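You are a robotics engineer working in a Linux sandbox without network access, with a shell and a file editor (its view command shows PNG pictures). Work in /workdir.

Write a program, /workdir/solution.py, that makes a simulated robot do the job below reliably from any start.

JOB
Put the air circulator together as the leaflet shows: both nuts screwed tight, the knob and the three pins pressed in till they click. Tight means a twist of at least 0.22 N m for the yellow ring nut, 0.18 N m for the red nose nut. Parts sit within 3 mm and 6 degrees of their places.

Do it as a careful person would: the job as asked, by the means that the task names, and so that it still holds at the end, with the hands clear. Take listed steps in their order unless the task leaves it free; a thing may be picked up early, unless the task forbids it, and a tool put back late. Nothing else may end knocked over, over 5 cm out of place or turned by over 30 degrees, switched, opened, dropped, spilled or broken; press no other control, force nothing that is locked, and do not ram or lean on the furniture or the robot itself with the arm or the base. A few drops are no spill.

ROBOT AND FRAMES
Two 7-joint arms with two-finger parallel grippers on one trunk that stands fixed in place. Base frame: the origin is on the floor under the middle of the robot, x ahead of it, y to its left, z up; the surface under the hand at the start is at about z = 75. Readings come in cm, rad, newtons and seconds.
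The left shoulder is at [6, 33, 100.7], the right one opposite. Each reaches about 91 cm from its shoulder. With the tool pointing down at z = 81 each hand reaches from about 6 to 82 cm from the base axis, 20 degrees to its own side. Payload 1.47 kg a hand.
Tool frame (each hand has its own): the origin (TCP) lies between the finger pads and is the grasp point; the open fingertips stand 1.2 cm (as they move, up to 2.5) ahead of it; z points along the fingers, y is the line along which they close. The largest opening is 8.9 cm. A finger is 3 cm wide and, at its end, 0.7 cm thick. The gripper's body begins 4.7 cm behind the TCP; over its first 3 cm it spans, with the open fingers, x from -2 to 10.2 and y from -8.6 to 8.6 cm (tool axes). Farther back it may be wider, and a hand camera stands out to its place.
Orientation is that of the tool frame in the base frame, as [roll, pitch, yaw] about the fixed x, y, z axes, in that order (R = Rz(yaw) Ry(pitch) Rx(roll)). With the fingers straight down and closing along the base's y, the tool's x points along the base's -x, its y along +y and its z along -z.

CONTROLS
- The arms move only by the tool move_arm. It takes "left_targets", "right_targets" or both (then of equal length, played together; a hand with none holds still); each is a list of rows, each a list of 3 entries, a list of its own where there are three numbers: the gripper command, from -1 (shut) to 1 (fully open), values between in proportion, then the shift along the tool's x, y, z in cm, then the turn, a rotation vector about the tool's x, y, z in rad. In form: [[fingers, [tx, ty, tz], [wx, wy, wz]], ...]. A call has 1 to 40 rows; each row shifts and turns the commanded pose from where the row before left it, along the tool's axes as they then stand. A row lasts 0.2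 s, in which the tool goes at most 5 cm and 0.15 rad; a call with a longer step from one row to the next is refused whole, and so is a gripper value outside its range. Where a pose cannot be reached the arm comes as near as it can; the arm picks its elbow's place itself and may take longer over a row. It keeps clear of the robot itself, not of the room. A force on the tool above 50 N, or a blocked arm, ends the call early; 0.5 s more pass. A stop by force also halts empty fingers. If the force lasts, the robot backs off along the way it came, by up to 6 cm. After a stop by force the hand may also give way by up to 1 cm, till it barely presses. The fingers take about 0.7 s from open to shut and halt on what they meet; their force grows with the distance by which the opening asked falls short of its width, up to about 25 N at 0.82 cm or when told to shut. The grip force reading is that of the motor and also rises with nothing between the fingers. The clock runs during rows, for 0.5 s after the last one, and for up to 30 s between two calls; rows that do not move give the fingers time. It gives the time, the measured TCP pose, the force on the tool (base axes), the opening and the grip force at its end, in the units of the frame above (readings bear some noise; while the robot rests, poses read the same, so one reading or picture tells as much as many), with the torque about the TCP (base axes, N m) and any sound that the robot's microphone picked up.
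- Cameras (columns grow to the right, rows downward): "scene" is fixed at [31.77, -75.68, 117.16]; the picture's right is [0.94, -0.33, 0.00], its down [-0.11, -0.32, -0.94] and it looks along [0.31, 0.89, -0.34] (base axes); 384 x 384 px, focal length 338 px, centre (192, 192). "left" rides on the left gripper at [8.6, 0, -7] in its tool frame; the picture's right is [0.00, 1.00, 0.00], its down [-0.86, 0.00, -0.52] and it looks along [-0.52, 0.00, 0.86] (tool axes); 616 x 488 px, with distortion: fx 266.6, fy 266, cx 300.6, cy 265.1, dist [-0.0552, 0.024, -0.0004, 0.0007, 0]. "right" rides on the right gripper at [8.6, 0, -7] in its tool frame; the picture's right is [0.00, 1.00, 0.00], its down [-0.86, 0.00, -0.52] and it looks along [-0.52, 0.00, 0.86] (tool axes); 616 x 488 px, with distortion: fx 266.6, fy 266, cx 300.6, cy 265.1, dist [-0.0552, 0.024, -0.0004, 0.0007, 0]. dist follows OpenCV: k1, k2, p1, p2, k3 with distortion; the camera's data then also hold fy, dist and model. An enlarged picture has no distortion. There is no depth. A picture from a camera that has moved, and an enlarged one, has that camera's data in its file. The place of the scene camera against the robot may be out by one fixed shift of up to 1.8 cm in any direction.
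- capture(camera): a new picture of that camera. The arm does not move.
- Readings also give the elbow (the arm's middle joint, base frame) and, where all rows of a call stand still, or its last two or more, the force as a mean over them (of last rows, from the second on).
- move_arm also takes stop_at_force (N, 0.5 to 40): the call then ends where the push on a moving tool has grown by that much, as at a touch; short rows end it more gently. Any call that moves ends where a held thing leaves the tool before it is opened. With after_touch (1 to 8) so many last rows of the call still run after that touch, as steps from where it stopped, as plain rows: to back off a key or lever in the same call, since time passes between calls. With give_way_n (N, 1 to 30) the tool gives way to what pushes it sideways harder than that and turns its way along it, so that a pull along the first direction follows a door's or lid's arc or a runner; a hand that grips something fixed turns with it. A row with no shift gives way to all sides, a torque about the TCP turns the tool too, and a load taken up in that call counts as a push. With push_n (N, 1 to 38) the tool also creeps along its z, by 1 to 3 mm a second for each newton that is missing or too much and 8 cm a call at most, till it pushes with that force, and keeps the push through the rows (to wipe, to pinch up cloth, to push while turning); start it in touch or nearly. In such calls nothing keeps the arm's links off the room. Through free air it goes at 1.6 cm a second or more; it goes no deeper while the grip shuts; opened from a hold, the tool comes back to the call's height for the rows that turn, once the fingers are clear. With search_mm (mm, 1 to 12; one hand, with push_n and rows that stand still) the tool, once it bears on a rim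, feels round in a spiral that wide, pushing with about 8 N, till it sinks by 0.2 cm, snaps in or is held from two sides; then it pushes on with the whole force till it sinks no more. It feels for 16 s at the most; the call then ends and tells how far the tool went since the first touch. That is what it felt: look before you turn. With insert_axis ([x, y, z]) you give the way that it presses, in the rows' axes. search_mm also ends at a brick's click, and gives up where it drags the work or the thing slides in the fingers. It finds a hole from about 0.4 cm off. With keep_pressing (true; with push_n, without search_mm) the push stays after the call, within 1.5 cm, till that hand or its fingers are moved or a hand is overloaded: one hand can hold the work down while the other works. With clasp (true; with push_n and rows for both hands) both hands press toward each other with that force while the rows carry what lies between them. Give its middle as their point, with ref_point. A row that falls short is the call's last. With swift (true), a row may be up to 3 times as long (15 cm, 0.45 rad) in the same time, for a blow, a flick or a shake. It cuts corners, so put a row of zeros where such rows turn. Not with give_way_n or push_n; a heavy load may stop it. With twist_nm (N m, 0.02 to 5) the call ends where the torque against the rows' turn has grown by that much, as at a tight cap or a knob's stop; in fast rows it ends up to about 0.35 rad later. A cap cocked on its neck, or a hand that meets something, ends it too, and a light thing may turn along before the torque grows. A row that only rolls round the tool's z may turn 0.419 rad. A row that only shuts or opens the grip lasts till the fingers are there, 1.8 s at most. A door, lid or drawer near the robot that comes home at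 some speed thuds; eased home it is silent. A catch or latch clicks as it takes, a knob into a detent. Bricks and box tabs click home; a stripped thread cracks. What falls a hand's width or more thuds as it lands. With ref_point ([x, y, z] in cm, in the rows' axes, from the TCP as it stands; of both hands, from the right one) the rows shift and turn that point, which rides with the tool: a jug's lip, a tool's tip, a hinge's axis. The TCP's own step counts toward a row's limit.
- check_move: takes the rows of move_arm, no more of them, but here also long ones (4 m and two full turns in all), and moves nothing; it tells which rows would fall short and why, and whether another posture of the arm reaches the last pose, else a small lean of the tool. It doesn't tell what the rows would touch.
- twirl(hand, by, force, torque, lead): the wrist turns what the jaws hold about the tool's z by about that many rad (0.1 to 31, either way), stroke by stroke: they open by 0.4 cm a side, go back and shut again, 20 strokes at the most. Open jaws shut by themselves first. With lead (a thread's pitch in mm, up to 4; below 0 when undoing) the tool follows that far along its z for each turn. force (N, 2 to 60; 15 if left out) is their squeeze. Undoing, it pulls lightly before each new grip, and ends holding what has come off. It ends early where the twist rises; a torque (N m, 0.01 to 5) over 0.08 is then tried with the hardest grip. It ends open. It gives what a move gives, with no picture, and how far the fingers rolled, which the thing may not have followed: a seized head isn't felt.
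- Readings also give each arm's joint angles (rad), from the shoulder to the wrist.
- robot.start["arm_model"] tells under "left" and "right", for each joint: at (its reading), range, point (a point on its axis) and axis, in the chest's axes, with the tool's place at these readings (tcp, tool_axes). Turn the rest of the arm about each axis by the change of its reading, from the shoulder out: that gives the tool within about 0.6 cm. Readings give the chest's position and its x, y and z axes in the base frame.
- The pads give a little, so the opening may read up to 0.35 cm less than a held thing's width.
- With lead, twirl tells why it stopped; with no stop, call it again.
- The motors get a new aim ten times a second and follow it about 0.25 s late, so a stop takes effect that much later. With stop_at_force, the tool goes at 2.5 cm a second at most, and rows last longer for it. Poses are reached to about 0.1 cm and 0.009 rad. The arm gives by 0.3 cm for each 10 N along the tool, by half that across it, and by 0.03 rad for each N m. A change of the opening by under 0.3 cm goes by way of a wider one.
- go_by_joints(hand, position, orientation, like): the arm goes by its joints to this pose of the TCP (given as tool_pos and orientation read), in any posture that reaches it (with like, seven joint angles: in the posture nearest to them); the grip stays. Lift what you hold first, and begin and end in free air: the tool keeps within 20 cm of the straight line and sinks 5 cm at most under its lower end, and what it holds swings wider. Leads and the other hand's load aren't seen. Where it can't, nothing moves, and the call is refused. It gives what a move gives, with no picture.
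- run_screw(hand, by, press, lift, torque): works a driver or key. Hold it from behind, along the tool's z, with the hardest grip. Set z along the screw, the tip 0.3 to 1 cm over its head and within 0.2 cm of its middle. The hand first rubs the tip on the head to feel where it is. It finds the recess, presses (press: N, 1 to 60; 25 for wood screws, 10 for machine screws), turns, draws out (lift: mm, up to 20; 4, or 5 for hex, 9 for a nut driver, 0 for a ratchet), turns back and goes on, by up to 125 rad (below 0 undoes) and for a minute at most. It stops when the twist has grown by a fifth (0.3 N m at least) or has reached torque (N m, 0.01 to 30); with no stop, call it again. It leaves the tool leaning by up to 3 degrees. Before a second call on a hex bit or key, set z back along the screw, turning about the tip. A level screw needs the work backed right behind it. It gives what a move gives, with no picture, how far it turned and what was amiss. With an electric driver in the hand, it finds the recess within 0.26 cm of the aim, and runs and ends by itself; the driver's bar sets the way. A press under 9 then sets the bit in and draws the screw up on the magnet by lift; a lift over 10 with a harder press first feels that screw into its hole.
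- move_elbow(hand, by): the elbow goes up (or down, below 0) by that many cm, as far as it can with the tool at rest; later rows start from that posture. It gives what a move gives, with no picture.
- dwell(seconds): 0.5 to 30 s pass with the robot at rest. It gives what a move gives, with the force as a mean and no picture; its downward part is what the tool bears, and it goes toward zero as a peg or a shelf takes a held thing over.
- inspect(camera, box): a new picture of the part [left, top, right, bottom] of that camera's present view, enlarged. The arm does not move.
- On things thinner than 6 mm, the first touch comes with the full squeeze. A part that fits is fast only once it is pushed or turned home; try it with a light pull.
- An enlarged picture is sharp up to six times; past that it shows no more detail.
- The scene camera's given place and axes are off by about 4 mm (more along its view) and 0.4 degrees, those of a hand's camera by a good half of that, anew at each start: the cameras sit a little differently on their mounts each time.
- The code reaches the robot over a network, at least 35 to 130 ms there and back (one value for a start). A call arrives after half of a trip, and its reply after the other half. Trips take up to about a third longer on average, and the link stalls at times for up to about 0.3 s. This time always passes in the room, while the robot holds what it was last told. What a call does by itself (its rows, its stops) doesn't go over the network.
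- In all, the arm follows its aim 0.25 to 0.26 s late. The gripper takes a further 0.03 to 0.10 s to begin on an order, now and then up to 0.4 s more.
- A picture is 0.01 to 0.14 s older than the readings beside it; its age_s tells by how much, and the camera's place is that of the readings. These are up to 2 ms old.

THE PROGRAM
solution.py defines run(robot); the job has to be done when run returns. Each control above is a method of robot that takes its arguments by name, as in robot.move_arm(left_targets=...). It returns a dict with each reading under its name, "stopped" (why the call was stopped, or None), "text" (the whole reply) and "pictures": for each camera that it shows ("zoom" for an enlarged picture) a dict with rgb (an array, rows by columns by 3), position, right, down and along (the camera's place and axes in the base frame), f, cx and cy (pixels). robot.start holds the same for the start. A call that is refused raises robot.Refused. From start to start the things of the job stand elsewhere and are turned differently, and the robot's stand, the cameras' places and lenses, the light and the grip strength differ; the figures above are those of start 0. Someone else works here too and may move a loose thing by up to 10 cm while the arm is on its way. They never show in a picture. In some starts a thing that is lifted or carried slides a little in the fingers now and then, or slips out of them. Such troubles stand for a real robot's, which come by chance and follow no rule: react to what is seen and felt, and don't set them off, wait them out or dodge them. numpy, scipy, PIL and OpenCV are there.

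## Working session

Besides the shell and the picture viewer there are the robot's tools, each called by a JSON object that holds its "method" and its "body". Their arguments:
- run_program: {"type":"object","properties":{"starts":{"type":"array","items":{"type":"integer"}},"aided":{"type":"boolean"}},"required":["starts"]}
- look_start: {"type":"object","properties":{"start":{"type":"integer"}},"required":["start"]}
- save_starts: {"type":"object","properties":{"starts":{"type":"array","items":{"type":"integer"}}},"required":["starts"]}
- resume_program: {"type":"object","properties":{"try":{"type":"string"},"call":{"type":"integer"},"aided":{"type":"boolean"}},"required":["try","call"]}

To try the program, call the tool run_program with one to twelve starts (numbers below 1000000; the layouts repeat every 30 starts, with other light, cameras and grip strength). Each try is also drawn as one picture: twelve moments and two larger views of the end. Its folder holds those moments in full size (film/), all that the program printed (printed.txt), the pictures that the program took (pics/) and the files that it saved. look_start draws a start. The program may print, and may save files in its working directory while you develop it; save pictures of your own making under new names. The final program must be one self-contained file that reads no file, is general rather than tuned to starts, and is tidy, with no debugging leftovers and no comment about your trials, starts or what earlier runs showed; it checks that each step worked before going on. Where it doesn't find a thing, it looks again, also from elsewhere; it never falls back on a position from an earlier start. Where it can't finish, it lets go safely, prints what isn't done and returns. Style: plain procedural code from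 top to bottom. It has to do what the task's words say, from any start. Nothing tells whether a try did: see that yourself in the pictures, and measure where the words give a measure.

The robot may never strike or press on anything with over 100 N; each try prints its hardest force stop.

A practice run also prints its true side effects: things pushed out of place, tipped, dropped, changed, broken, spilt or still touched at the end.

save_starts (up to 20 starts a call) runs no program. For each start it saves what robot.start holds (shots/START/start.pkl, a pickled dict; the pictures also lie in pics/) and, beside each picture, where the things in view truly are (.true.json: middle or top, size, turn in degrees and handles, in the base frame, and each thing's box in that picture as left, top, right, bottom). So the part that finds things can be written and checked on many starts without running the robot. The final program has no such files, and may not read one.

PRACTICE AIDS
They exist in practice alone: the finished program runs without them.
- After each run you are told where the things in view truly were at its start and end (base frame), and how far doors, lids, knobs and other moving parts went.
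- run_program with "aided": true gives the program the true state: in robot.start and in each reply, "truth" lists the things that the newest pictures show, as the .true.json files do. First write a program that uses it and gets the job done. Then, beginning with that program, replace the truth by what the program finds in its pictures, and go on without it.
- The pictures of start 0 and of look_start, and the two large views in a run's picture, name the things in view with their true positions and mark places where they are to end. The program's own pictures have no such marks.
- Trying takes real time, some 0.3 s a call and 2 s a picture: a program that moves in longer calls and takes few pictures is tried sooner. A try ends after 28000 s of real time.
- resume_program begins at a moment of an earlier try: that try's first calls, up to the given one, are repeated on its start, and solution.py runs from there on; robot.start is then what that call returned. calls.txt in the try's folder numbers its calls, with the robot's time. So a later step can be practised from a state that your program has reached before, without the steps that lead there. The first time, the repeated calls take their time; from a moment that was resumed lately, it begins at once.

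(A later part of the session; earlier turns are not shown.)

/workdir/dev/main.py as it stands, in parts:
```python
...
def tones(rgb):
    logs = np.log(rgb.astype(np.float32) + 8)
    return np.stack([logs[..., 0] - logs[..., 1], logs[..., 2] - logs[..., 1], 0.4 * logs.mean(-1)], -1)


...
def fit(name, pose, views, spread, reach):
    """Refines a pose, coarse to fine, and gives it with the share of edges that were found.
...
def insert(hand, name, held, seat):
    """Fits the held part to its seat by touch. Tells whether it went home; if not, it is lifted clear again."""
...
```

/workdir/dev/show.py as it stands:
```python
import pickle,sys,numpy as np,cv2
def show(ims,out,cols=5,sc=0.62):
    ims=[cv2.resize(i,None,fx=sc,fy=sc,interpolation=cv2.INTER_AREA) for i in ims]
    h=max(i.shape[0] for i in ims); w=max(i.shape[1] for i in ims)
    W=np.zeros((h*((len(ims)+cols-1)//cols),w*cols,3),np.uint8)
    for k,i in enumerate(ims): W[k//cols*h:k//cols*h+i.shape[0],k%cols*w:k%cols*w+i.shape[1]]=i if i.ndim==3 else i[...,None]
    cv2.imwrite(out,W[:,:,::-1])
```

```bash
cd /workdir && dev/lg 026_start10 | awk '/===== front guard/{f=1} f' | head -60 | cut -c1-200
```

```text
 267 818.4 ===== front guard 0
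 270 823.8 chart fro:63/-37=0.87,79/20=0.30,81/-13=0.26 pin:40/-13=0.90,44/-17=0.88,45/-29=0.84,45/-31=0.35,44/-19=0.24
 274 834.8 fit#50 measure_part front guard score 0.78 [63.19 -36.99 75.82] moved [0.11 0.15 -0.08] tilt 0.1 yaw 45.8 | err [0. -0.04 -0.08] yaw -74 tilt 0
 274 834.8 fit#51 <genexpr> front guard mouth score 0.00 [63.19 -36.99 75.82] moved [0. 0. 0.] tilt 0.1 yaw 45.8 
 274 834.8 fit#52 <genexpr> front guard mouth score 0.00 [63.21 -36.99 85.07] moved [0. 0. 0.] tilt 179.9 yaw 45.8 
 274 834.8 plan front guard R+0 grip [0. 0. 6.48] roll -0.4>0.3 stretch 50>60 
 276 844.4 fit#53 pick_up front guard score 0.71 [63.17 -37.05 75.88] moved [-0.03 -0.07 -0.02] tilt 0.1 yaw 45.8 | err [-0.03 -0.11 -0.02] yaw -74 tilt 0
 280 851.0 < pick_up [-0.03 0. 6.62]
 282 855.4 fit#54 measure_in_hand front guard score 0.65 [61.68 -0.21 91.03] moved [0.04 -0.07 -0.48] tilt 0.4 yaw 123.3 | err [0.09 -0.03 0.03] yaw 4 tilt 0
 288 861.6 move_ r 4 stop=3 [61.64 -0.63 96.05] F [0.5 0. 0.7] w 4.23 J-2.2,-0.7,2.4,1.2,0.5,1.4,-0.5 STOP4: TOUCH
 288 861.6 < insert True
 294 870.1 fit#55 inspect_seat front guard score 0.75 [61.63 -0.67 89.05] moved [-0.04 -0.09 -0.05] tilt 0.2 yaw 3.4 | err [0.04 0. -0.05] yaw 4 tilt 0
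 294 870.1 < inspect_seat ([61.63 -0.67 89.05], True)
 294 870.1 ===== front ok R+0 
 294 870.1 ===== pin 0
 298 881.6 chart pin:40/-13=0.90,44/-17=0.88,45/-29=0.80,45/-31=0.37,44/-19=0.23
 302 893.9 fit#56 measure_part pin score 0.83 [40.28 -12.6 76.04] moved [0.12 0.13 0.14] tilt 1.0 yaw 0.0 | err [-0.1 0.19 0.14] yaw 166 tilt 0
 302 893.9 fit#57 <genexpr> pin mouth score 0.00 [40.28 -12.6 76.04] moved [0. 0. 0.] tilt 1.0 yaw 0.0 
 302 893.9 fit#58 <genexpr> pin mouth score 0.00 [40.34 -12.62 79.55] moved [0. 0. 0.] tilt 179.0 yaw 0.0 
 302 893.9 plan pin L+0 grip [-0.45 0.78 4.12] roll -0.1>-0.6 stretch 49>51 
 305 905.7 fit#59 pick_up pin score 0.78 [40.3 -12.81 75.92] moved [0.02 -0.21 0.02] tilt 0.1 yaw 0.0 | err [-0.1 -0.01 0.02] yaw 166 tilt 0
 311 913.8 < pick_up [0.93 -0. 4.16]
 313 917.2 fit#60 measure_in_hand pin score 0.81 [56.07 7.78 91.75] moved [-0.04 -0.05 -0.06] tilt 2.2 yaw 119.9 | err [-0.06 0.02 -0.05] yaw 165 tilt 1
 321 925.6 move_ l 6 stop=3 [55.75 8.58 92.87] F [-0.5 0.7 0.8] w 1.56 J0.0,0.4,0.5,1.7,-0.2,1.1,-0.4 STOP6: TOUCH
 322 932.5 move_ l 5 push=18 sear=4 [55.83 8.97 92.23] F [-1.1 1.5 3.5] w 1.6 J-0.1,0.3,0.5,1.8,-0.1,1.0,-0.5 STOP5: it sank and bears again, or is held from two sides the left went: [0.02, 0.46, -0.5
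 322 932.5 < insert True
 332 947.1 fit#61 track_fan front guard score 0.28 [61.86 -0.92 89.11] moved [0.23 -0.24 0.01] tilt 0.0 yaw 3.1 | err [0.26 -0.68 0.71] yaw 2 tilt 10
 338 951.5 fit#62 track_fan front guard score 0.26 [61.83 -0.89 89.11] moved [0.2 -0.21 0.01] tilt 0.0 yaw 2.9 | err [0.23 -0.65 0.71] yaw 2 tilt 10
 359 989.6 fit#63 track_fan front guard score 0.24 [61.68 -0.71 89.1] moved [0.52 0.13 0.] tilt 0.0 yaw 0.6 | err [0.08 -0.47 0.7] yaw 2 tilt 10
 359 989.6 < inspect_seat (None, False)
 362 994.2 chart pin:45/-29=0.84,44/-17=0.81,45/-30=0.35,44/-19=0.23
 366 1004.7 fit#64 measure_part pin score 0.77 [43.49 -16.69 76.05] moved [-0.02 0.23 0.15] tilt 1.7 yaw -0.0 | err [-0.08 0.09 0.15] yaw 175 tilt 0
 366 1004.7 fit#65 <genexpr> pin mouth score 0.00 [43.49 -16.69 76.05] moved [0. 0. 0.] tilt 1.7 yaw -0.0 
 366 1004.7 fit#66 <genexpr> pin mouth score 0.00 [43.58 -16.74 79.56] moved [0. 0. 0.] tilt 178.3 yaw -0.0 
 366 1004.7 plan pin L+0 grip [-0.45 0.78 4.12] roll -0.1>-0.6 stretch 54>51 
 370 1020.6 fit#67 pick_up pin score 0.65 [43.51 -16.86 75.9] moved [0.02 -0.17 0.] tilt 0.0 yaw -0.0 | err [-0.09 -0.06 0.] yaw 175 tilt 0
 375 1027.2 < pick_up [0.91 -0. 4.27]
 377 1031.0 fit#68 measure_in_hand pin score 0.80 [55.95 8.08 91.72] moved [-0.04 -0.05 -0.04] tilt 1.8 yaw 120.2 | err [-0.08 0. 0.02] yaw 175 tilt 0
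 378 1032.7 move_ l 4 stop=5 [55.84 8.74 95.25] F [0. 0.9 0.1] w 1.6 J-0.0,0.3,0.5,1.7,-0.2,1.2,-0.5 STOP4: TOUCH
 381 1034.5 fit#69 measure_in_hand pin score 0.80 [56.13 7.89 91.83] moved [0.01 0.04 0.09] tilt 1.0 yaw 120.2 | err [-0.05 -0.03 0.13] yaw 175 tilt 2
 382 1036.2 move_ l 4 stop=5 [55.81 8.68 95.24] F [-0.2 0.3 0.4] w 1.6 J-0.0,0.3,0.5,1.7,-0.2,1.2,-0.5 STOP4: TOUCH
 385 1038.0 fit#70 measure_in_hand pin score 0.79 [56.05 7.9 91.65] moved [-0. -0.01 0.01] tilt 0.6 yaw 119.7 | err [-0.04 -0.01 0.05] yaw 175 tilt 2
 386 1039.5 move_ l 3 stop=5 [55.92 8.68 95.22] F [-0.5 -0.9 0.7] w 1.6 J-0.0,0.3,0.5,1.7,-0.2,1.2,-0.5 STOP3: TOUCH
 387 1040.5 < insert False
 387 1040.5 > set_down left pin [0.91 -0. 4.27] [46.25 11.5 75.9]
 389 1044.7 fit#71 measure_in_hand pin score 0.84 [46.37 11.29 79.02] moved [0.02 0.07 -0.03] tilt 0.2 yaw -149.8 | err [0.06 -0.01 0.02] yaw 265 tilt 2
 392 1049.0 move_ l 6 stop=2 [45.47 10.9 80.17] F [0.3 -1.2 -0.5] w 1.6 J0.1,0.2,0.4,2.3,-0.2,0.6,1.1 STOP4: TOUCH
 394 1053.0 < set_down None
 402 1071.8 fit#72 track_fan front guard score 0.29 [61.41 -0.83 89.1] moved [0.25 0.01 0.] tilt 0.0 yaw 1.3 | err [-0.19 -0.39 1.] yaw 2 tilt 8
 408 1079.3 fit#73 track_fan front guard score 0.32 [61.73 -0.98 89.11] moved [0.58 -0.14 0.01] tilt 0.0 yaw 3.0 | err [0.13 -0.54 1.01] yaw 2 tilt 8
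 429 1120.7 fit#74 track_fan front guard score 0.25 [61.27 -0.87 89.11] moved [0.11 -0.01 0.01] tilt 0.0 yaw -0.4 | err [-0.33 -0.43 1.01] yaw 2 tilt 8
 429 1120.7 < inspect_seat (None, False)
 433 1129.4 chart pin:46/11=0.90,45/-29=0.87,45/-31=0.35,47/13=0.16
 437 1140.8 fit#75 measure_part pin score 0.83 [46.1 11.14 76.28] moved [-0.18 -0.28 0.41] tilt 0.3 yaw -0.0 | err [-0.1 -0.15 0.38] yaw 265 tilt 0
 437 1140.8 fit#76 <genexpr> pin mouth score 0.00 [46.1 11.14 76.28] moved [0. 0. 0.] tilt 0.3 yaw -0.0 
 437 1140.8 fit#77 <genexpr> pin mouth score 0.00 [46.11 11.16 79.79] moved [0. 0. 0.] tilt 179.7 yaw -0.0 
 437 1140.8 plan pin L+0 grip [-0.78 0.45 4.12] roll 1.0>-0.6 stretch 38>51 
 439 1145.2 fit#78 pick_up pin score 0.85 [46.39 11.43 76.26] moved [0.29 0.29 -0.02] tilt 0.4 yaw 59.2 | err [0.2 0.14 0.36] yaw 265 tilt 0
 444 1151.9 < pick_up [0.93 0. 4.2]
 446 1156.0 fit#79 measure_in_hand pin score 0.79 [55.92 8.06 91.44] moved [-0.15 0.11 -0.36] tilt 2.2 yaw 120.2 | err [0. 0. 0.04] yaw 176 tilt 0
```

```bash
cd /workdir && dev/lg 026_start10 309 333 | cut -c1-330; W=400 dev/lg 026_start10 322 323; dev/lg 026_start10 | grep -E "rear guard" | cut -c1-200; python3 dev/fits.py 026_start10 60 61 && cp /tmp/a.png /tmp/b.png; python3 dev/fits.py 026_start14 1 3
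```

```text
 309 911.1 move_ l 1 stop=5 [39.82 -12. 80.05] F [-0.1 0.8 0.5] w 3.36 J0.4,0.6,0.6,1.8,-0.4,0.8,0.2 
 310 912.3 move_ l 1 [39.81 -12. 80.06] F [-0.4 0.1 1.7] w 1.62 J0.4,0.6,0.6,1.8,-0.4,0.8,0.2 
 311 913.8 move_ l 4 stop=9 [39.77 -11.89 81.5] F [0.3 0.6 -0.6] w 1.62 J0.4,0.6,0.6,1.8,-0.4,0.9,0.1 
 311 913.8 < pick_up [0.93 -0. 4.16]
 311 913.8 > insert left pin [0.93 -0. 4.16] [56.1 7.77 88.68]
 312 917.2 move_ l 14 [55.66 8.63 95.98] F [0.4 0.1 -0.8] w 1.62 J-0.0,0.3,0.5,1.7,-0.2,1.2,-0.5 
 313 917.2 fit#60 measure_in_hand pin score 0.81 [56.07 7.78 91.75] moved [-0.04 -0.05 -0.06] tilt 2.2 yaw 119.9 | err [-0.06 0.02 -0.05] yaw 165 tilt 1
 314 918.9 move_ l 4 stop=5 [55.76 8.36 94.33] F [-0.2 0.2 0.3] w 1.56 J0.0,0.4,0.5,1.7,-0.2,1.2,-0.4 
 315 919.7 move_ l 1 stop=5 [55.86 8.6 94.44] F [0.7 -0.3 0.4] w 1.56 J0.0,0.4,0.5,1.7,-0.2,1.2,-0.5 
 316 920.5 move_ l 1 stop=5 [55.63 8.61 94.24] F [-0.9 -0.5 0.6] w 1.56 J0.0,0.4,0.5,1.7,-0.2,1.2,-0.5 
 317 921.3 move_ l 1 stop=5 [55.72 8.46 94.44] F [0.3 -1.1 -0.5] w 1.56 J0.0,0.4,0.5,1.7,-0.2,1.2,-0.4 
 318 922.1 move_ l 1 stop=5 [55.82 8.57 94.51] F [0.3 0.5 -0.2] w 1.56 J0.0,0.4,0.5,1.7,-0.2,1.2,-0.4 
 319 922.9 move_ l 1 stop=5 [55.6 8.59 94.35] F [-0.2 0.2 -0.3] w 1.56 J0.0,0.4,0.5,1.7,-0.2,1.2,-0.5 
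 320 923.7 move_ l 1 stop=5 [55.7 8.47 94.39] F [0.2 0.3 0.6] w 1.56 J0.0,0.4,0.5,1.7,-0.2,1.2,-0.5 
 321 925.6 move_ l 6 stop=3 [55.75 8.58 92.87] F [-0.5 0.7 0.8] w 1.56 J0.0,0.4,0.5,1.7,-0.2,1.1,-0.4 STOP6: TOUCH
 322 932.5 move_ l 5 push=18 sear=4 [55.83 8.97 92.23] F [-1.1 1.5 3.5] w 1.6 J-0.1,0.3,0.5,1.8,-0.1,1.0,-0.5 STOP5: it sank and bears again, or is held from two sides the left went: [0.02, 0.46, -0.51]
 322 932.5 < insert True
 323 933.5 move_ l 1 [55.82 8.97 92.] F [-0.1 0.5 -0.1] w 2.48 J-0.1,0.3,0.5,1.8,-0.1,1.0,-0.5 
 324 935.7 move_ l 8 stop=12 [55.81 8.91 95.] F [-0.1 -0.1 -0.4] w 2.48 J-0.1,0.3,0.6,1.8,-0.1,1.1,-0.5 
 324 935.7 > inspect_seat pin 0 True
 324 935.7 > look_at_fan [56.1 7.77 90.53]
 325 939.6 move_ l 16 [36.09 42.14 107.87] F [1. -0.8 -0.2] w 2.48 J-0.4,-0.9,-0.3,2.6,0.6,1.1,-1.4 
 326 940.8 move_ l 1 [36.07 42.16 107.85] F [0.3 -0.3 0.4] w 8.9 J-0.4,-0.9,-0.3,2.6,0.5,1.1,-1.4 
 327 944.6 move_ r 16 [53.36 -5.27 99.66] F [0.2 -0.2 0.6] w 8.83 J-0.2,-0.1,0.8,2.4,0.5,0.1,-0.4 
 330 947.1 move_ r 8 [59.66 -1.96 102.97] F [0.1 0.4 -0.2] w 8.83 J-0.1,0.5,0.9,1.4,-0.4,1.3,0.2 
 332 947.1 fit#61 track_fan front guard score 0.28 [61.86 -0.92 89.11] moved [0.23 -0.24 0.01] tilt 0.0 yaw 3.1 | err [0.26 -0.68 0.71] yaw 2 tilt 10
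 333 948.8 move_ r 1 [60.03 -1.7 103.28] F [-2.3 1.1 0.8] w 8.83 J-0.1,0.5,0.9,1.4,-0.4,1.3,0.2 
 322 932.5 move_ l 5 push=18 sear=4 [55.83 8.97 92.23] F [-1.1 1.5 3.5] w 1.6 J-0.1,0.3,0.5,1.8,-0.1,1.0,-0.5 STOP5: it sank and bears again, or is held from two sides the left went: [0.02, 0.46, -0.51]
 322 932.5 < insert True
 323 933.5 move_ l 1 [55.82 8.97 92.] F [-0.1 0.5 -0.1] w 2.48 J-0.1,0.3,0.5,1.8,-0.1,1.0,-0.5 
 49 87.4 ===== rear guard 0
 57 103.6 fit#9 measure_part rear guard score 0.60 [69.13 32.6 75.95] moved [0.62 0.09 0.05] tilt 0.6 yaw -38.9 | err [0.01 0.02 0.05] yaw 174 tilt 0
 57 103.6 fit#10 <genexpr> rear guard mouth score 0.00 [69.13 32.6 75.95] moved [0. 0. 0.] tilt 0.6 yaw -38.9 
 57 103.6 fit#11 <genexpr> rear guard mouth score 0.00 [69.05 32.62 83.7] moved [0. 0. 0.] tilt 179.4 yaw -38.9 
 57 103.6 plan rear guard L+0 grip [4.41 -7.64 5.78] roll -0.0>-0.9 stretch 55>52 
 59 113.4 fit#12 pick_up rear guard score 0.65 [69.11 32.56 75.9] moved [-0.02 -0.04 -0.] tilt 0.0 yaw -38.9 | err [0.01 -0.02 -0.] yaw 174 tilt 0
 66 124.1 fit#13 measure_in_hand rear guard score 0.48 [61.26 -0.62 93.04] moved [-0.13 -0.02 -0.12] tilt 1.0 yaw -119.7 | err [-0.05 -0.04 0.04] yaw 92 tilt 1
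 74 132.5 fit#15 sight_collar rear guard score 0.55 [61.51 -0.55 86.92] moved [-0. 0.02 0.08] tilt 0.2 yaw -119.7 | err [-0.13 0.05 0.22] yaw 92 tilt 1
 83 153.4 fit#16 inspect_seat rear guard score 0.58 [61.66 -0.55 84.83] moved [0.13 -0.04 -0.07] tilt 0.2 yaw 0.1 | err [0.03 0.05 -0.07] yaw 92 tilt 0
 111 212.9 fit#22 track_fan rear guard score 0.60 [61.62 -0.49 84.87] moved [-0.04 0.06 -0.03] tilt 0.0 yaw 0.6 | err [-0.02 0.11 -0.03] yaw 92 tilt 0
 153 451.6 fit#30 track_fan rear guard score 0.57 [61.67 -0.56 84.88] moved [0.05 -0.06 -0.02] tilt 0.0 yaw -0.6 | err [0.04 0.04 -0.02] yaw 92 tilt 0
 193 537.2 fit#37 track_fan rear guard score 0.42 [61.62 -0.48 84.86] moved [-0.05 0.08 -0.04] tilt 0.0 yaw -1.0 | err [-0.02 0.12 -0.04] yaw 92 tilt 0
 199 554.3 fit#38 track_fan rear guard score 0.42 [61.66 -0.48 84.86] moved [-0. 0.08 -0.04] tilt 0.0 yaw -0.4 | err [0.02 0.12 -0.04] yaw 92 tilt 0
 219 598.2 fit#39 track_fan rear guard score 0.42 [61.65 -0.5 84.89] moved [0.36 0.1 -0.01] tilt 0.0 yaw 3.0 | err [0.01 0.1 -0.01] yaw 92 tilt 0
 261 812.4 fit#47 track_fan rear guard score 0.41 [61.71 -0.58 84.87] moved [0.05 -0.09 -0.03] tilt 0.0 yaw 2.7 | err [0.07 0.02 -0.03] yaw 92 tilt 0
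 267 818.4 fit#48 track_fan rear guard score 0.42 [61.67 -0.59 84.88] moved [0.02 -0.09 -0.02] tilt 0.0 yaw 3.5 | err [0.04 0.01 -0.02] yaw 92 tilt 0
```

View /tmp/b.png

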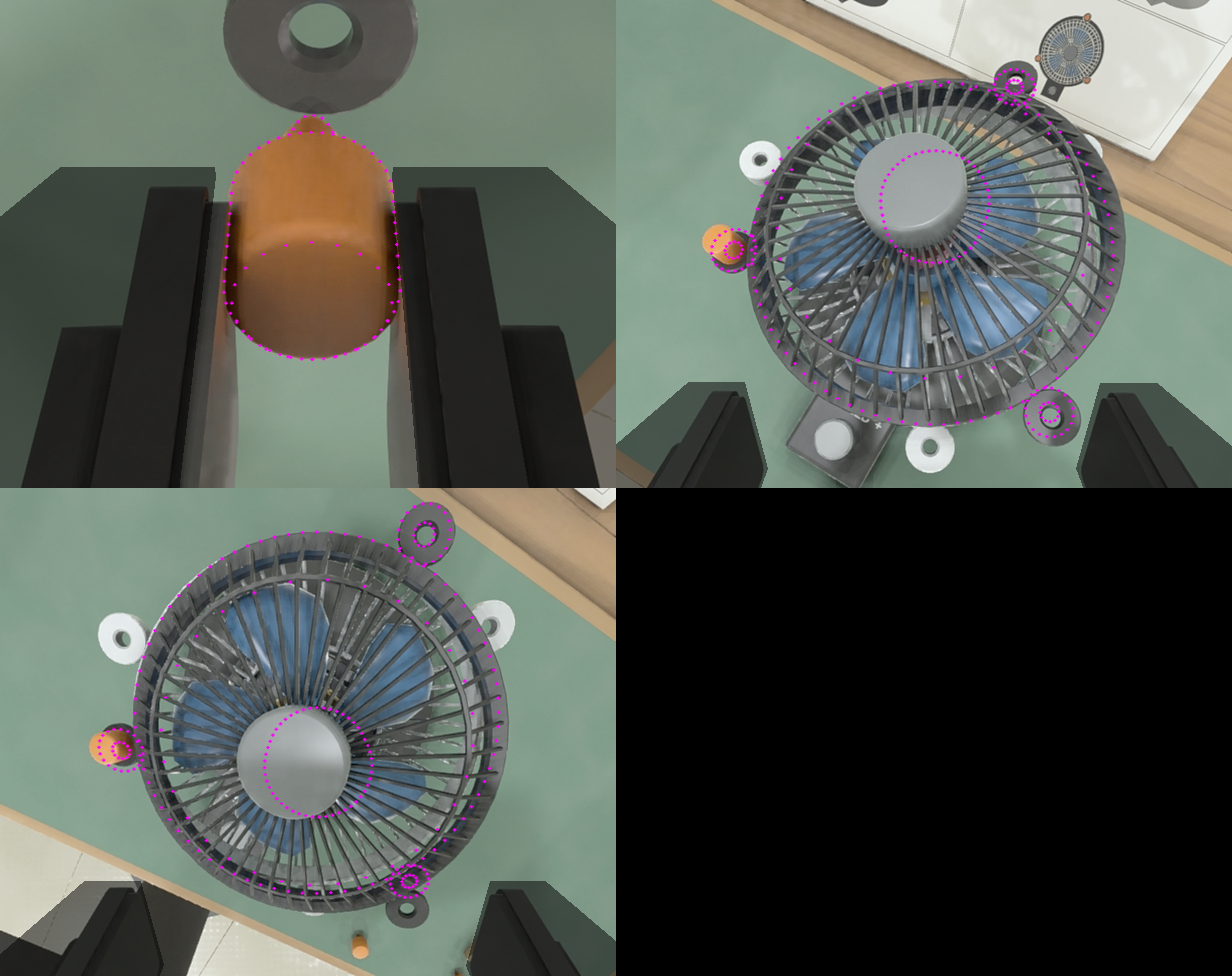

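View /tmp/a.png

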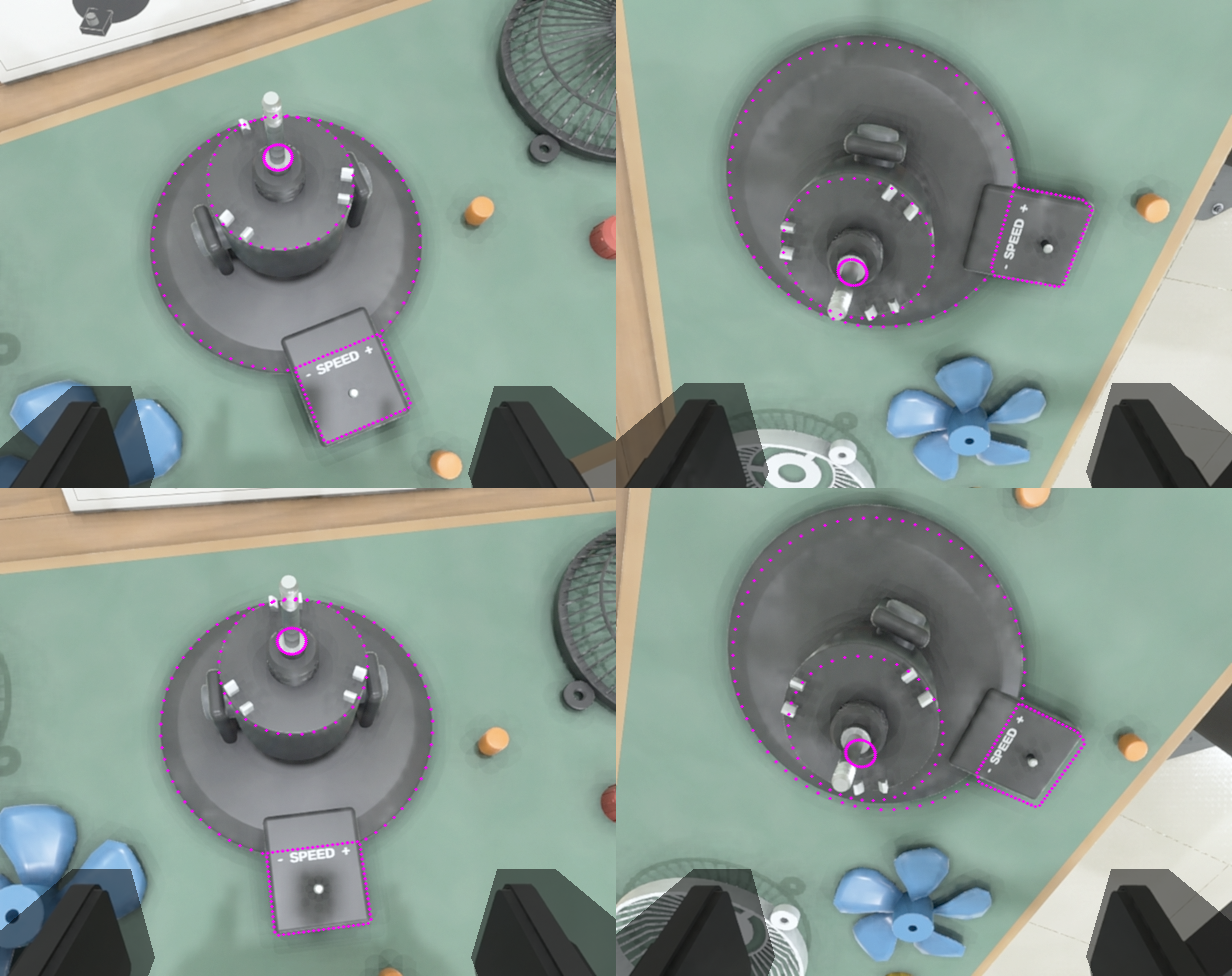

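```bash
cd /workdir && grep -h fingers runs/02[0-6]*/log.txt | awk '{$1="";$2=""; print}' | paste - - | column -t | head -40; ls -d runs/02[0-6]*| tr '\n' ' '; dev/lg 022_start14 0 20 | cut -c1-200; dev/lg 026_start14 14 23 | cut -c1-200; cat dev/refit.py; cat dev/offline.py
```

```text
runs/020_start0 runs/020_start13 runs/020_start16 runs/020_start7 runs/021_start1 runs/021_start12 runs/021_start16 runs/021_start6 runs/022_start11 runs/022_start14 runs/022_start18 runs/022_start2 runs/022_start3 runs/022_start4 runs/022_start8 runs/022_start9 runs/023_start9 runs/024_start40 runs/025_start40 runs/026_start10 runs/026_start14 runs/026_start15 runs/026_start17 runs/026_start19 runs/026_start5 runs/026_start9  1 2.5 go_by l 0 [35.96 42.03 107.98] F [0. -0.6 1.1] w 8.88 J-0.1,-1.0,-0.5,2.7,0.3,1.0,-1.1 
 2 4.7 go_by r 0 [35.98 -42.03 107.97] F [0.1 -1.2 0.1] w 8.89 J-0.1,-1.0,-0.5,2.7,0.3,1.0,-1.1 
 3 6.3 move_ l 5 [50.08 32.21 105.19] F [-0.2 0.5 1.] w 8.88 J-0.3,-0.5,0.3,2.5,0.2,0.6,-0.2 
 5 8.4 move_ l 7 [48.16 7.79 103.93] F [-1.3 0.1 -0.4] w 8.88 J-0.4,-0.6,0.9,2.5,0.2,0.3,0.4 
 7 11.2 move_ l 10 [35.79 41.91 107.86] F [0.3 0.1 0.6] w 8.88 J0.1,-1.1,-0.6,2.7,0.1,1.0,-1.0 
 9 13.2 move_ r 5 [50.03 -31.97 104.92] F [0.1 0.3 0.] w 8.89 J-0.3,-0.5,0.3,2.5,0.2,0.6,-0.1 
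 11 15.3 move_ r 7 [48.04 -8.09 104.16] F [-0.7 -0.1 -0.3] w 8.89 J-0.3,-0.6,0.9,2.5,0.2,0.3,0.4 
 13 18.7 move_ r 10 [35.98 -41.99 107.91] F [0. 0.6 -0.2] w 8.89 J0.1,-1.1,-0.6,2.7,0.1,1.0,-1.0 
 14 18.7 fingers [0.35 -0.15 -0.75] 0.95
 14 18.7 fingers [-0.09 -0.16 -0.29] 0.88
 14 18.7 chart imp:54/30=1.09 rea:70/41=0.83 fro:71/-19=0.87,84/16=0.22 rin:51/42=0.97 nos:57/-11=0.96 kno:51/-34=0.80 pin:55/-30=0.88,47/7=0.86,62/-2=0.82
 14 18.7 > look_at_fan
 15 28.9 move_ l 15 [52.57 15.39 97.13] F [0.7 -0.9 -0.3] w 8.88 J0.3,-0.2,0.1,2.6,0.3,-0.0,-0.2 
 17 33.1 move_ l 17 [63.04 9.51 100.65] F [0.2 1. -0.5] w 8.88 J0.2,0.5,0.2,1.2,-0.1,1.4,-0.9 
 18 33.1 fit#1 track_fan base score 0.65 [66.02 11.03 75.88] moved [0. -0.09 -0.02] tilt 0.0 yaw -0.2 | err [0.02 0.03 -0.02] yaw 0 tilt 0
 18 33.1 < look_at_fan ..
 18 33.1 ===== knob 0
 18 33.1 > find_part knob [53.85 11.07 77.9] 0
 19 38.5 move_ l 17 [36.13 41.85 108.15] F [-0.2 0.2 0.] w 8.88 J-0.2,-0.9,-0.4,2.6,0.4,1.1,-1.3 
 14 18.7 fingers [-0.02 0.06 -0.26] 0.51
 14 18.7 fingers [-0.1 -0.2 -0.3] 0.84
 14 18.7 chart imp:54/30=1.10 rea:70/41=0.84 fro:71/-19=0.84,85/17=0.22,49/56=0.18 rin:51/42=0.92 nos:57/-11=0.99 kno:51/-35=0.90,54/14=0.22 pin:55/-30=0.80,47/7=0.80,63/-2=0.77,55/-32=0.19
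 14 18.7 > look_at_fan
 15 28.9 move_ l 15 [52.68 14.83 96.43] F [0.3 -0.1 0.1] w 8.88 J0.3,-0.2,0.1,2.6,0.3,-0.0,-0.2 
 17 33.0 move_ l 17 [62.83 9.4 100.18] F [-0.9 -0.7 0.3] w 8.88 J0.2,0.5,0.3,1.3,-0.1,1.4,-0.9 
 18 33.0 fit#1 track_fan base score 0.40 [66.28 11.19 76.01] moved [0.07 0.03 0.11] tilt 0.0 yaw 0.9 | err [0.28 0.19 0.11] yaw 0 tilt 0
 19 38.7 move_ l 19 [52. 11.98 96.5] F [0.9 0.1 0.5] w 8.88 J0.0,-0.2,0.4,2.5,-0.9,0.2,1.2 
 21 42.8 move_ l 17 [63.37 9.61 100.04] F [-0.3 0. 0.6] w 8.88 J0.2,0.5,0.2,1.2,-0.1,1.4,-0.7 
 22 42.8 fit#2 track_fan base score 0.41 [66.18 11.22 76.] moved [-0.04 0.06 0.1] tilt 0.0 yaw 1.0 | err [0.18 0.22 0.1] yaw 0 tilt 0
 23 48.3 move_ l 17 [35.92 41.95 107.92] F [-0.3 -0.5 -0.1] w 8.88 J-0.2,-1.0,-0.4,2.6,0.4,1.1,-1.3 
import sys,collections; sys.path.insert(0,'/workdir/dev')
from fits import *
def err(name,pose,tr):
    p,R=pose; h=m.PARTS[name]['height']/2 if name in m.PARTS else 0
    return np.r_[p+h*R[:,2]*[1,1,0]-tr[1],np.degrees(m.tilt(R))-tr[3]]
def records(pats,keep):
    for pat in pats:
        for p in sorted(glob.glob('/workdir/runs/%s/fits/*.pkl'%pat)):
            f=pickle.load(open(p,'rb'))
            if f['truth'] is not None and f['result'][1]>.3 and keep(f) and np.linalg.norm(err(f['name'],f['result'][0],f['truth'])[:2])<1: yield get(p)
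def evaluate(pats,keep,variants,key=lambda f:(f['who'],f['name'])):
    G=collections.defaultdict(list)
    for f in records(pats,keep):
        for vn,fn in variants.items():
            pose,sc=fn(f); G[key(f)+(vn,)].append(np.r_[err(f['name'],pose,f['truth']),sc])
    rms=lambda x:np.sqrt((x**2).mean())
    for k in sorted(G):
        a=np.array(G[k]); xy=np.hypot(a[:,0],a[:,1])
        print('%-40s n%2d xy %.3f (max %.2f) mean %+.2f %+.2f z %+.2f±%.2f t %.1f | score %.2f min %.2f'%(' '.join(k),len(a),rms(xy),xy.max(),a[:,0].mean(),a[:,1].mean(),a[:,2].mean(),a[:,2].std(),rms(a[:,3]),a[:,4].mean(),a[:,4].min()))
import sys; sys.path.insert(0,'/workdir/dev')
import numpy as np, pickle, time, cv2
import main as m
from main import world
from show import show
np.set_printoptions(precision=2,suppress=True,linewidth=200)
RUNS=['018_start%d'%s for s in(0,7,13,14)]+['017_start%d'%s for s in(1,6,9,12)]
KEY={'speed knob':'knob','nose':'nose nut','ring nut':'ring nut','push pin':'pin','impeller':'impeller','rear':'rear guard','black front':'front guard','circulator base':'base'}
def truepose(t):
    k=[v for n,v in KEY.items() if n in t['name']]
    if not k or 'foot_top_z' not in t: return None,None
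    k=k[0]; a=np.radians(t['yaw']+90); off={'rear guard':1.1,'front guard':1.1,'impeller':.45,'base':-2.4}.get(k,0)
    return k,(np.array([t['centre'][0]-off*np.cos(a),t['centre'][1]-off*np.sin(a),t['foot_top_z'][0]]),m.yawed(a))
def reset():
    world.clear(); world.update({'chance':np.random.default_rng(0),'shoulders':{'left':np.array([6,33,100.7]),'right':np.array([6,-33,100.7])},
      'fingers':dict.fromkeys(m.SIDES,1.),'mount error':dict.fromkeys(m.SIDES,m.ZERO),'cameras':{},'green':{},'level':75.9,'loose':[],'fitted':[],'to do':list(m.STEPS),'readings':{}})
def view(p):
    h=p['hand']; world['readings'].update({h+'_tool_pos':p['tool'][0],h+'_orientation':m.Rotation.from_matrix(p['tool'][1]).as_euler('xyz'),h+'_grip_width':p['w']})
    v=m.make_view(h,p); v['tag']=p['tag']; v['full']='dist' in p; return v
def load(d):
    reset(); L,T=pickle.load(open(f'/workdir/runs/{d}/log.pkl','rb')); S=[]
    for h in m.SIDES:
        W=[p for p in L if p['hand']==h and p['tag'] in('survey','park')]; W=[view(W[i]) for i in(1,3,0)]
        m.calibrate(h,W); S+=W
    return S,L,[truepose(t)+(t,) for t in T if truepose(t)[0]]
def draw(v,name,pose,gamma=.7):
    im=(255*(v['rgb']/255)**gamma).astype(np.uint8); im[v['hidden']>0]//=2
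    for u in m.project(v,m.outline(m.MODELS[name],pose,v)[:,:3]): cv2.circle(im,tuple(int(x) for x in np.round(u*16)),16,(255,0,255),-1,cv2.LINE_AA,4)
    return im
if __name__=='__main__':
    ims=[]
    PAL=np.array([(60,140,80),(150,100,60),(240,200,120),(200,190,170),(255,255,255),(0,0,0),(0,80,255),(255,0,0),(255,130,0),(255,255,0)])
    for d in RUNS:
        S,L,T=load(d); t0=time.time()
        m.chart_room(S); b=m.chart_base(S); world['base']=b; tb=[p for k,p,_ in T if k=='base'][0]
        print(d,world['mount error']['left'],world['mount error']['right'],'base',b[0]-tb[0],round(np.degrees(m.heading(b[1]))))
        for views in ([S] if d[2]=='7' else [S,S[2::3]]):
            pl=m.chart_parts(views); o='   '
            for k,ps in pl.items():
                tr=[p[0] for n,p,_ in T if n==k]
                o+=k[:3]+':'+','.join('%.2f(%.1f)'%(s,min(np.linalg.norm((p-t)[:2]) for t in tr)) if i<len(tr) else '%.2f'%s for i,(p,s) in enumerate(ps))+' '
            print(o,round(time.time()-t0,1))
        c=m.chart(S,1.5); im=np.tensordot(np.stack([c[k] for k in m.COLOURS],-1),PAL,1); im[~world['zone']]*=.6
        a=world['areas']; im[a[3][0]==0]=im[a[3][0]==0]*.5+(100,0,100); im[a[2][0]==0]=(0,255,255)
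        ims.append(im[::-1,::-1].astype(np.uint8))
        pickle.dump(({k:world[k] for k in('areas','mat','zone')},T),open(f'/tmp/room_{d}.pkl','wb'))
    show(ims,'/tmp/a.png',3,.85)bash: column: command not found
```

```bash
cd /workdir && python3 dev/fits.py 026_start10 9 16
```

```text
(no output)
```

View /tmp/a.png

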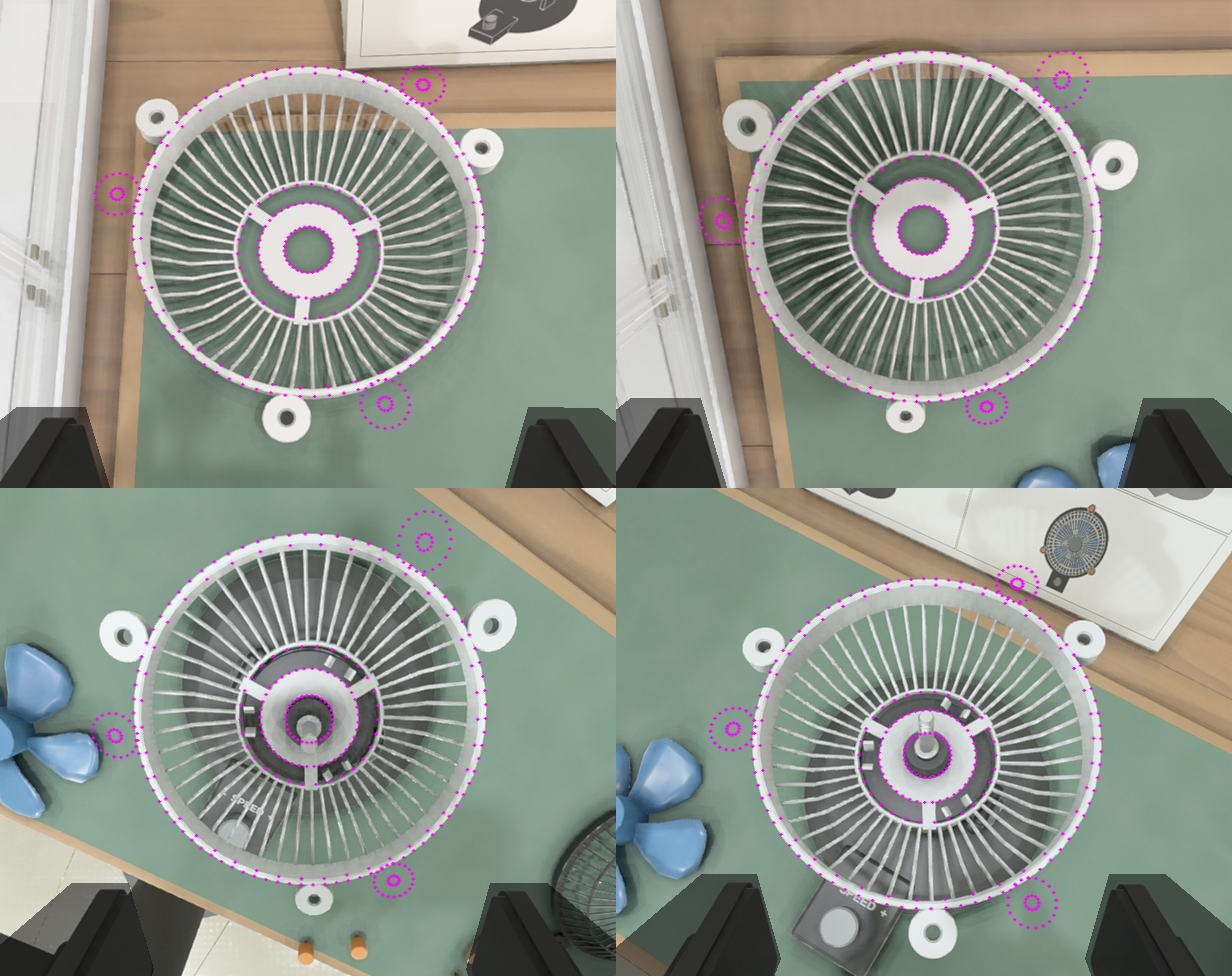

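```bash
cd /workdir && for r in runs/02[0-6]*; do echo -n "$(basename $r) "; grep -h fingers $r/log.txt | sed -E 's/.*fingers//; s/ +/ /g' | tr '\n' ' '; echo; done; ls runs/026_start14/pics | head -20; cat runs/026_start14/pics/$(ls runs/026_start14/pics | grep json | sed -n 4p); cat dev/fits.py
```

```text
020_start0  [ 0.01 0.18 -0.39] 0.95  [-0.15 0.19 0.09] 0.95  rolled: 18.85 strokes: 7  rolled: 15.533 strokes: 6  rolled: 3.211 strokes: 4  rolled: 17.977 strokes: 7  rolled: 15.882 strokes: 6  rolled: 3.752 strokes: 4 
020_start13  [ 0.23 0.2 -0.46] 0.96  [-0.02 -0.03 0.01] 0.95  rolled: 18.326 strokes: 7  rolled: 16.057 strokes: 6  rolled: 3.316 strokes: 4  rolled: 18.675 strokes: 7  rolled: 15.708 strokes: 6  rolled: 3.211 strokes: 4 
020_start16  [-0.04 0.02 -0.18] 0.93  [-0.25 0.05 0.23] 0.95 
020_start7  [-0.18 0.21 0.08] 0.96  [-0.11 -0.25 -0.2 ] 0.95  rolled: 18.85 strokes: 7  rolled: 15.533 strokes: 6  rolled: 3.211 strokes: 4  rolled: 18.85 strokes: 7  rolled: 15.708 strokes: 6  rolled: 3.211 strokes: 4 
021_start1  [ 0.38 0.26 -0.2 ] 0.94  [-0.04 -0.08 0.4 ] 0.96  rolled: 18.85 strokes: 7  rolled: 15.533 strokes: 6  rolled: 4.206 strokes: 4  rolled: 18.675 strokes: 7  rolled: 15.708 strokes: 6  rolled: 3.613 strokes: 5 
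021_start12  [ 0.12 0.08 -0.12] 0.96  [0.15 0.16 0.2 ] 0.95  rolled: 18.675 strokes: 7  rolled: 15.708 strokes: 6  rolled: 3.211 strokes: 4  rolled: 18.675 strokes: 7  rolled: 15.708 strokes: 6  rolled: 3.211 strokes: 4 
021_start16  [-0.05 0. -0.21] 0.94  [-0.31 0.04 0.22] 0.94  rolled: 18.675 strokes: 7  rolled: 15.708 strokes: 6  rolled: 3.211 strokes: 4  rolled: 18.326 strokes: 7  rolled: 15.882 strokes: 6  rolled: 3.63 strokes: 5 
021_start6  [-0.02 -0. -0.34] 0.92  [ 0.45 -0.17 -0.02] 0.94  rolled: 18.326 strokes: 7  rolled: 15.533 strokes: 6  rolled: 4.206 strokes: 4  rolled: 18.675 strokes: 7  rolled: 15.708 strokes: 6  rolled: 3.211 strokes: 4 
022_start11  [ 0.08 -0.12 -0.53] 0.95  [-0.07 -0. -0.22] 0.96  rolled: 18.675 strokes: 7  rolled: 15.708 strokes: 6  rolled: 3.211 strokes: 4  rolled: 18.675 strokes: 7  rolled: 15.708 strokes: 6  rolled: 3.211 strokes: 4 
022_start14  [ 0.35 -0.15 -0.75] 0.95  [-0.09 -0.16 -0.29] 0.88 
022_start18  [-0.03 -0.21 0.03] 0.95  [ 0.13 -0.01 -0.41] 0.95  rolled: 18.675 strokes: 7  rolled: 15.708 strokes: 6  rolled: 3.211 strokes: 4  rolled: 18.675 strokes: 7  rolled: 15.708 strokes: 6  rolled: 3.211 strokes: 4 
022_start2  [-0.07 -0.02 -0.24] 0.96  [-0.23 -0.17 0.49] 0.95  rolled: 18.5 strokes: 7  rolled: 15.882 strokes: 6  rolled: 3.63 strokes: 4  rolled: 18.675 strokes: 7  rolled: 15.708 strokes: 6  rolled: 3.822 strokes: 4 
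022_start3  [0.08 0.06 0.16] 0.96  [-0.18 -0.01 -0.08] 0.95  rolled: 18.675 strokes: 7  rolled: 15.708 strokes: 6  rolled: 3.211 strokes: 4  rolled: 18.5 strokes: 7  rolled: 15.708 strokes: 6  rolled: 3.229 strokes: 4 
022_start4  [0.15 0.08 0.1 ] 0.77  [ 0.03 -0.18 -0.08] 0.96  rolled: 18.675 strokes: 7  rolled: 15.708 strokes: 6  rolled: 3.211 strokes: 4  rolled: 0.035 strokes: 2  rolled: 0.017 strokes: 2  rolled: 18.675 strokes: 7  rolled: 18.85 strokes: 7  rolled: 0.908 strokes: 2 
022_start8  [ 0.12 0.03 -0.08] 0.97  [ 0.1 -0.15 -0.23] 0.94  rolled: 18.326 strokes: 7  rolled: 15.533 strokes: 6  rolled: 4.538 strokes: 4  rolled: 18.326 strokes: 7  rolled: 15.533 strokes: 6  rolled: 4.189 strokes: 4 
022_start9  [-0.11 0.02 -0.2 ] 0.94  [ 0.13 -0.11 -0.06] 0.94  rolled: 19.024 strokes: 7  rolled: 15.533 strokes: 6  rolled: 3.386 strokes: 4 
023_start9 
024_start40  [-0.04 -0.19 0. ] 0.95  [ 0.37 -0.16 -0.35] 0.94 
025_start40  rolled: 18.675 strokes: 7  rolled: 15.708 strokes: 6  rolled: 3.63 strokes: 4  rolled: 18.5 strokes: 7  rolled: 18.85 strokes: 7  rolled: 0.192 strokes: 2 
026_start10  [ 0.21 -0.1 -0.31] 0.95  [-0.24 0.05 -0.17] 0.94  rolled: 18.675 strokes: 7  rolled: 15.708 strokes: 6  rolled: 3.211 strokes: 4  rolled: 18.675 strokes: 7  rolled: 15.708 strokes: 6  rolled: 3.822 strokes: 4 
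026_start14  [-0.02 0.06 -0.26] 0.51  [-0.1 -0.2 -0.3] 0.84 
026_start15  [ 0.24 0.07 -0.85] 0.87  [0.04 0.01 0.06] 0.93  rolled: 18.85 strokes: 7  rolled: 15.533 strokes: 6  rolled: 3.892 strokes: 4  rolled: 18.675 strokes: 7  rolled: 15.708 strokes: 6  rolled: 3.944 strokes: 4 
026_start17  [ 0.04 -0.03 -0.34] 0.77  [-0. -0.03 0.03] 0.95  rolled: 18.85 strokes: 7  rolled: 15.533 strokes: 6  rolled: 3.875 strokes: 4  rolled: 18.85 strokes: 7  rolled: 15.533 strokes: 6  rolled: 3.211 strokes: 4 
026_start19  [ 0.01 -0.15 0.04] 0.95  [0.02 0.14 0.11] 0.93  rolled: 18.85 strokes: 7  rolled: 15.533 strokes: 6  rolled: 3.892 strokes: 4  rolled: 18.85 strokes: 7  rolled: 18.675 strokes: 7  rolled: 3.229 strokes: 5 
026_start5  [-0.08 -0.18 0.33] 0.88  [-0.1 0.2 0.39] 0.93  rolled: 18.326 strokes: 7  rolled: 15.533 strokes: 6  rolled: 3.892 strokes: 4  rolled: 18.675 strokes: 7  rolled: 15.533 strokes: 6  rolled: 3.211 strokes: 4 
026_start9  [-0.16 0.04 -0.15] 0.93  [ 0.2 -0.12 -0.03] 0.94  rolled: 19.024 strokes: 7  rolled: 15.708 strokes: 6  rolled: 3.211 strokes: 4  rolled: 18.85 strokes: 7  rolled: 18.85 strokes: 7  rolled: 0.192 strokes: 2 
000_left.json
000_left.png
000_right.json
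000_right.png
000_scene.json
000_scene.png
005_left.json
005_left.png
007_left.json
007_left.png
010_left.json
010_left.png
012_right.json
012_right.png
014_right.json
014_right.png
017_right.json
017_right.png
020_zoom.json
020_zoom.png
{"position": [53.62, 32.21, 115.55], "right": [-0.0017, -1.0, -0.0002], "down": [-0.9999, 0.0017, -0.0157], "along": [0.0157, 0.0002, -0.9999], "f": 266.6, "cx": 300.6, "cy": 265.1, "fy": 266.0, "dist": [-0.0552, 0.024, -0.0004, 0.0007, 0], "model": "radial", "age_s": 0.023}import sys; sys.path.insert(0,'/workdir/dev')
from offline import *
import glob
def unpack(v):
    rgb=cv2.imdecode(v['png'],1); return dict(v,rgb=rgb,tones=m.tones(rgb),hidden=cv2.imdecode(v['hidden'],0))
def get(path):
    f=pickle.load(open(path,'rb')); f['views']=[unpack(v) for v in f['views']]; f['path']=path; return f
def fitfile(run,n): return get('/workdir/runs/%s/fits/%03d.pkl'%(run,int(n)))
def allfits(pattern,name=None,who=None):
    for p in sorted(glob.glob('/workdir/runs/%s/fits/*.pkl'%pattern)):
        f=pickle.load(open(p,'rb'))
        if (name is None or f['name']==name) and (who is None or f['who']==who): yield get(p)
def crop(v,name,pose,im,margin=1.25,size=488):
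    u=m.project(v,m.outline(m.MODELS[name],pose,dict(v,hidden=v['hidden']*0))[:,:3])
    if len(u)==0: return im
    c=(u.max(0)+u.min(0))/2; r=max((u.max(0)-u.min(0)).max()/2*margin,30)
    s=size/2/r; return cv2.warpAffine(im,np.array([[s,0,size/2-s*c[0]],[0,s,size/2-s*c[1]]]),(size,size),flags=cv2.INTER_CUBIC)
if __name__=='__main__':
    ims=[]; a=sys.argv[1:]; zoom=a[0]=='-z'; a=a[zoom:]
    for x in a:
        if not x.isdigit(): run=x; continue
        f=fitfile(run,x)
        for v in f['views']:
            im=draw(v,f['name'],f['result'][0]); ims.append(crop(v,f['name'],f['result'][0],im,2) if zoom else im)
    n=len(ims); cols=2 if n<=4 else 3 if n<=9 else 4
    show(ims,'/tmp/a.png',cols,min(1,1300/cols/ims[0].shape[1]))
```

```bash
cd /workdir && cat > /tmp/cal.py <<'E'
import sys,glob,json,os; sys.path.insert(0,'/workdir/dev')
from fits import *
from PIL import Image
import itertools
def fingers(run,hand):
    js=[f for f in sorted(glob.glob(f'/workdir/runs/{run}/pics/0*_{hand}.json'))][1:4]
    ims=[]
    for j in js:
        p=json.load(open(j)); rgb=np.array(Image.open(j[:-4]+'png').convert('RGB'))
        lens=np.array([[p['f'],0,p['cx']-.5],[0,p['fy'],p['cy']-.5],[0,0,1]])
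        ims.append(cv2.undistort(rgb,lens,np.array(p['dist'])))
    return ims,lens,p
def camera(run,hand):
    for f in sorted(glob.glob(f'/workdir/runs/{run}/world_*.pkl'))[:1]:
        w=pickle.load(open(f,'rb')); c=w['cameras'][hand]; return dict(c,eye=c['eye']-w['mount error'][hand])
    return None
def load(run,hand):
    ims,lens,p=fingers(run,hand); c=camera(run,hand) or dict(camera('022_start14',hand))
    rgb=np.percentile(ims,75,axis=0)
    return dict(c,tones=m.tones(rgb),hidden=np.zeros(rgb.shape[:2],np.uint8),rgb=rgb.astype(np.uint8))
RUNS=[os.path.basename(r) for r in sorted(glob.glob('/workdir/runs/02[0-26]_*'))]
if __name__=='__main__':
  for run in RUNS:
    for hand in m.SIDES:
        v=load(run,hand); t=time.time()
        a=m.fit('fingers',(m.ZERO,m.FLIP),[v],[.3,.3,.4,0,0,0],.9)
        rs=[m.fit('fingers',(np.array(s),m.FLIP),[v],[.25,.25,.35,0,0,0],.6) for s in itertools.product((-.3,.3),(-.2,.2),(-.6,0,.6))]
        b=max(rs,key=lambda r:r[1]); n=sum(np.linalg.norm(r[0][0]-b[0][0])<.08 for r in rs)
        if a[1]<.92 or b[1]<.92 or np.linalg.norm(a[0][0]-b[0][0])>.05 or n<4: print(run,hand,a[0][0],round(a[1],2),'|',b[0][0],round(b[1],2),n,round(time.time()-t,1))
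E
python3 /tmp/cal.py
```

```text
021_start6 left [-0.02 -0.   -0.34] 0.92 | [-0.02 -0.   -0.34] 0.92 8 1.0
022_start14 right [-0.09 -0.16 -0.29] 0.88 | [-0.09 -0.16 -0.29] 0.88 8 1.0
022_start4 left [0.15 0.08 0.1 ] 0.77 | [ 0.15  0.08 -0.05] 0.78 6 1.0
026_start14 right [-0.09 -0.16 -0.29] 0.88 | [-0.09 -0.16 -0.29] 0.88 8 1.5
026_start15 left [ 0.24  0.07 -0.85] 0.87 | [ 0.24  0.07 -0.86] 0.88 2 1.1
026_start17 left [ 0.04 -0.03 -0.34] 0.77 | [ 0.04 -0.03 -0.34] 0.77 7 1.0
026_start5 left [-0.08 -0.18  0.33] 0.88 | [-0.08 -0.18  0.33] 0.88 11 1.2
```

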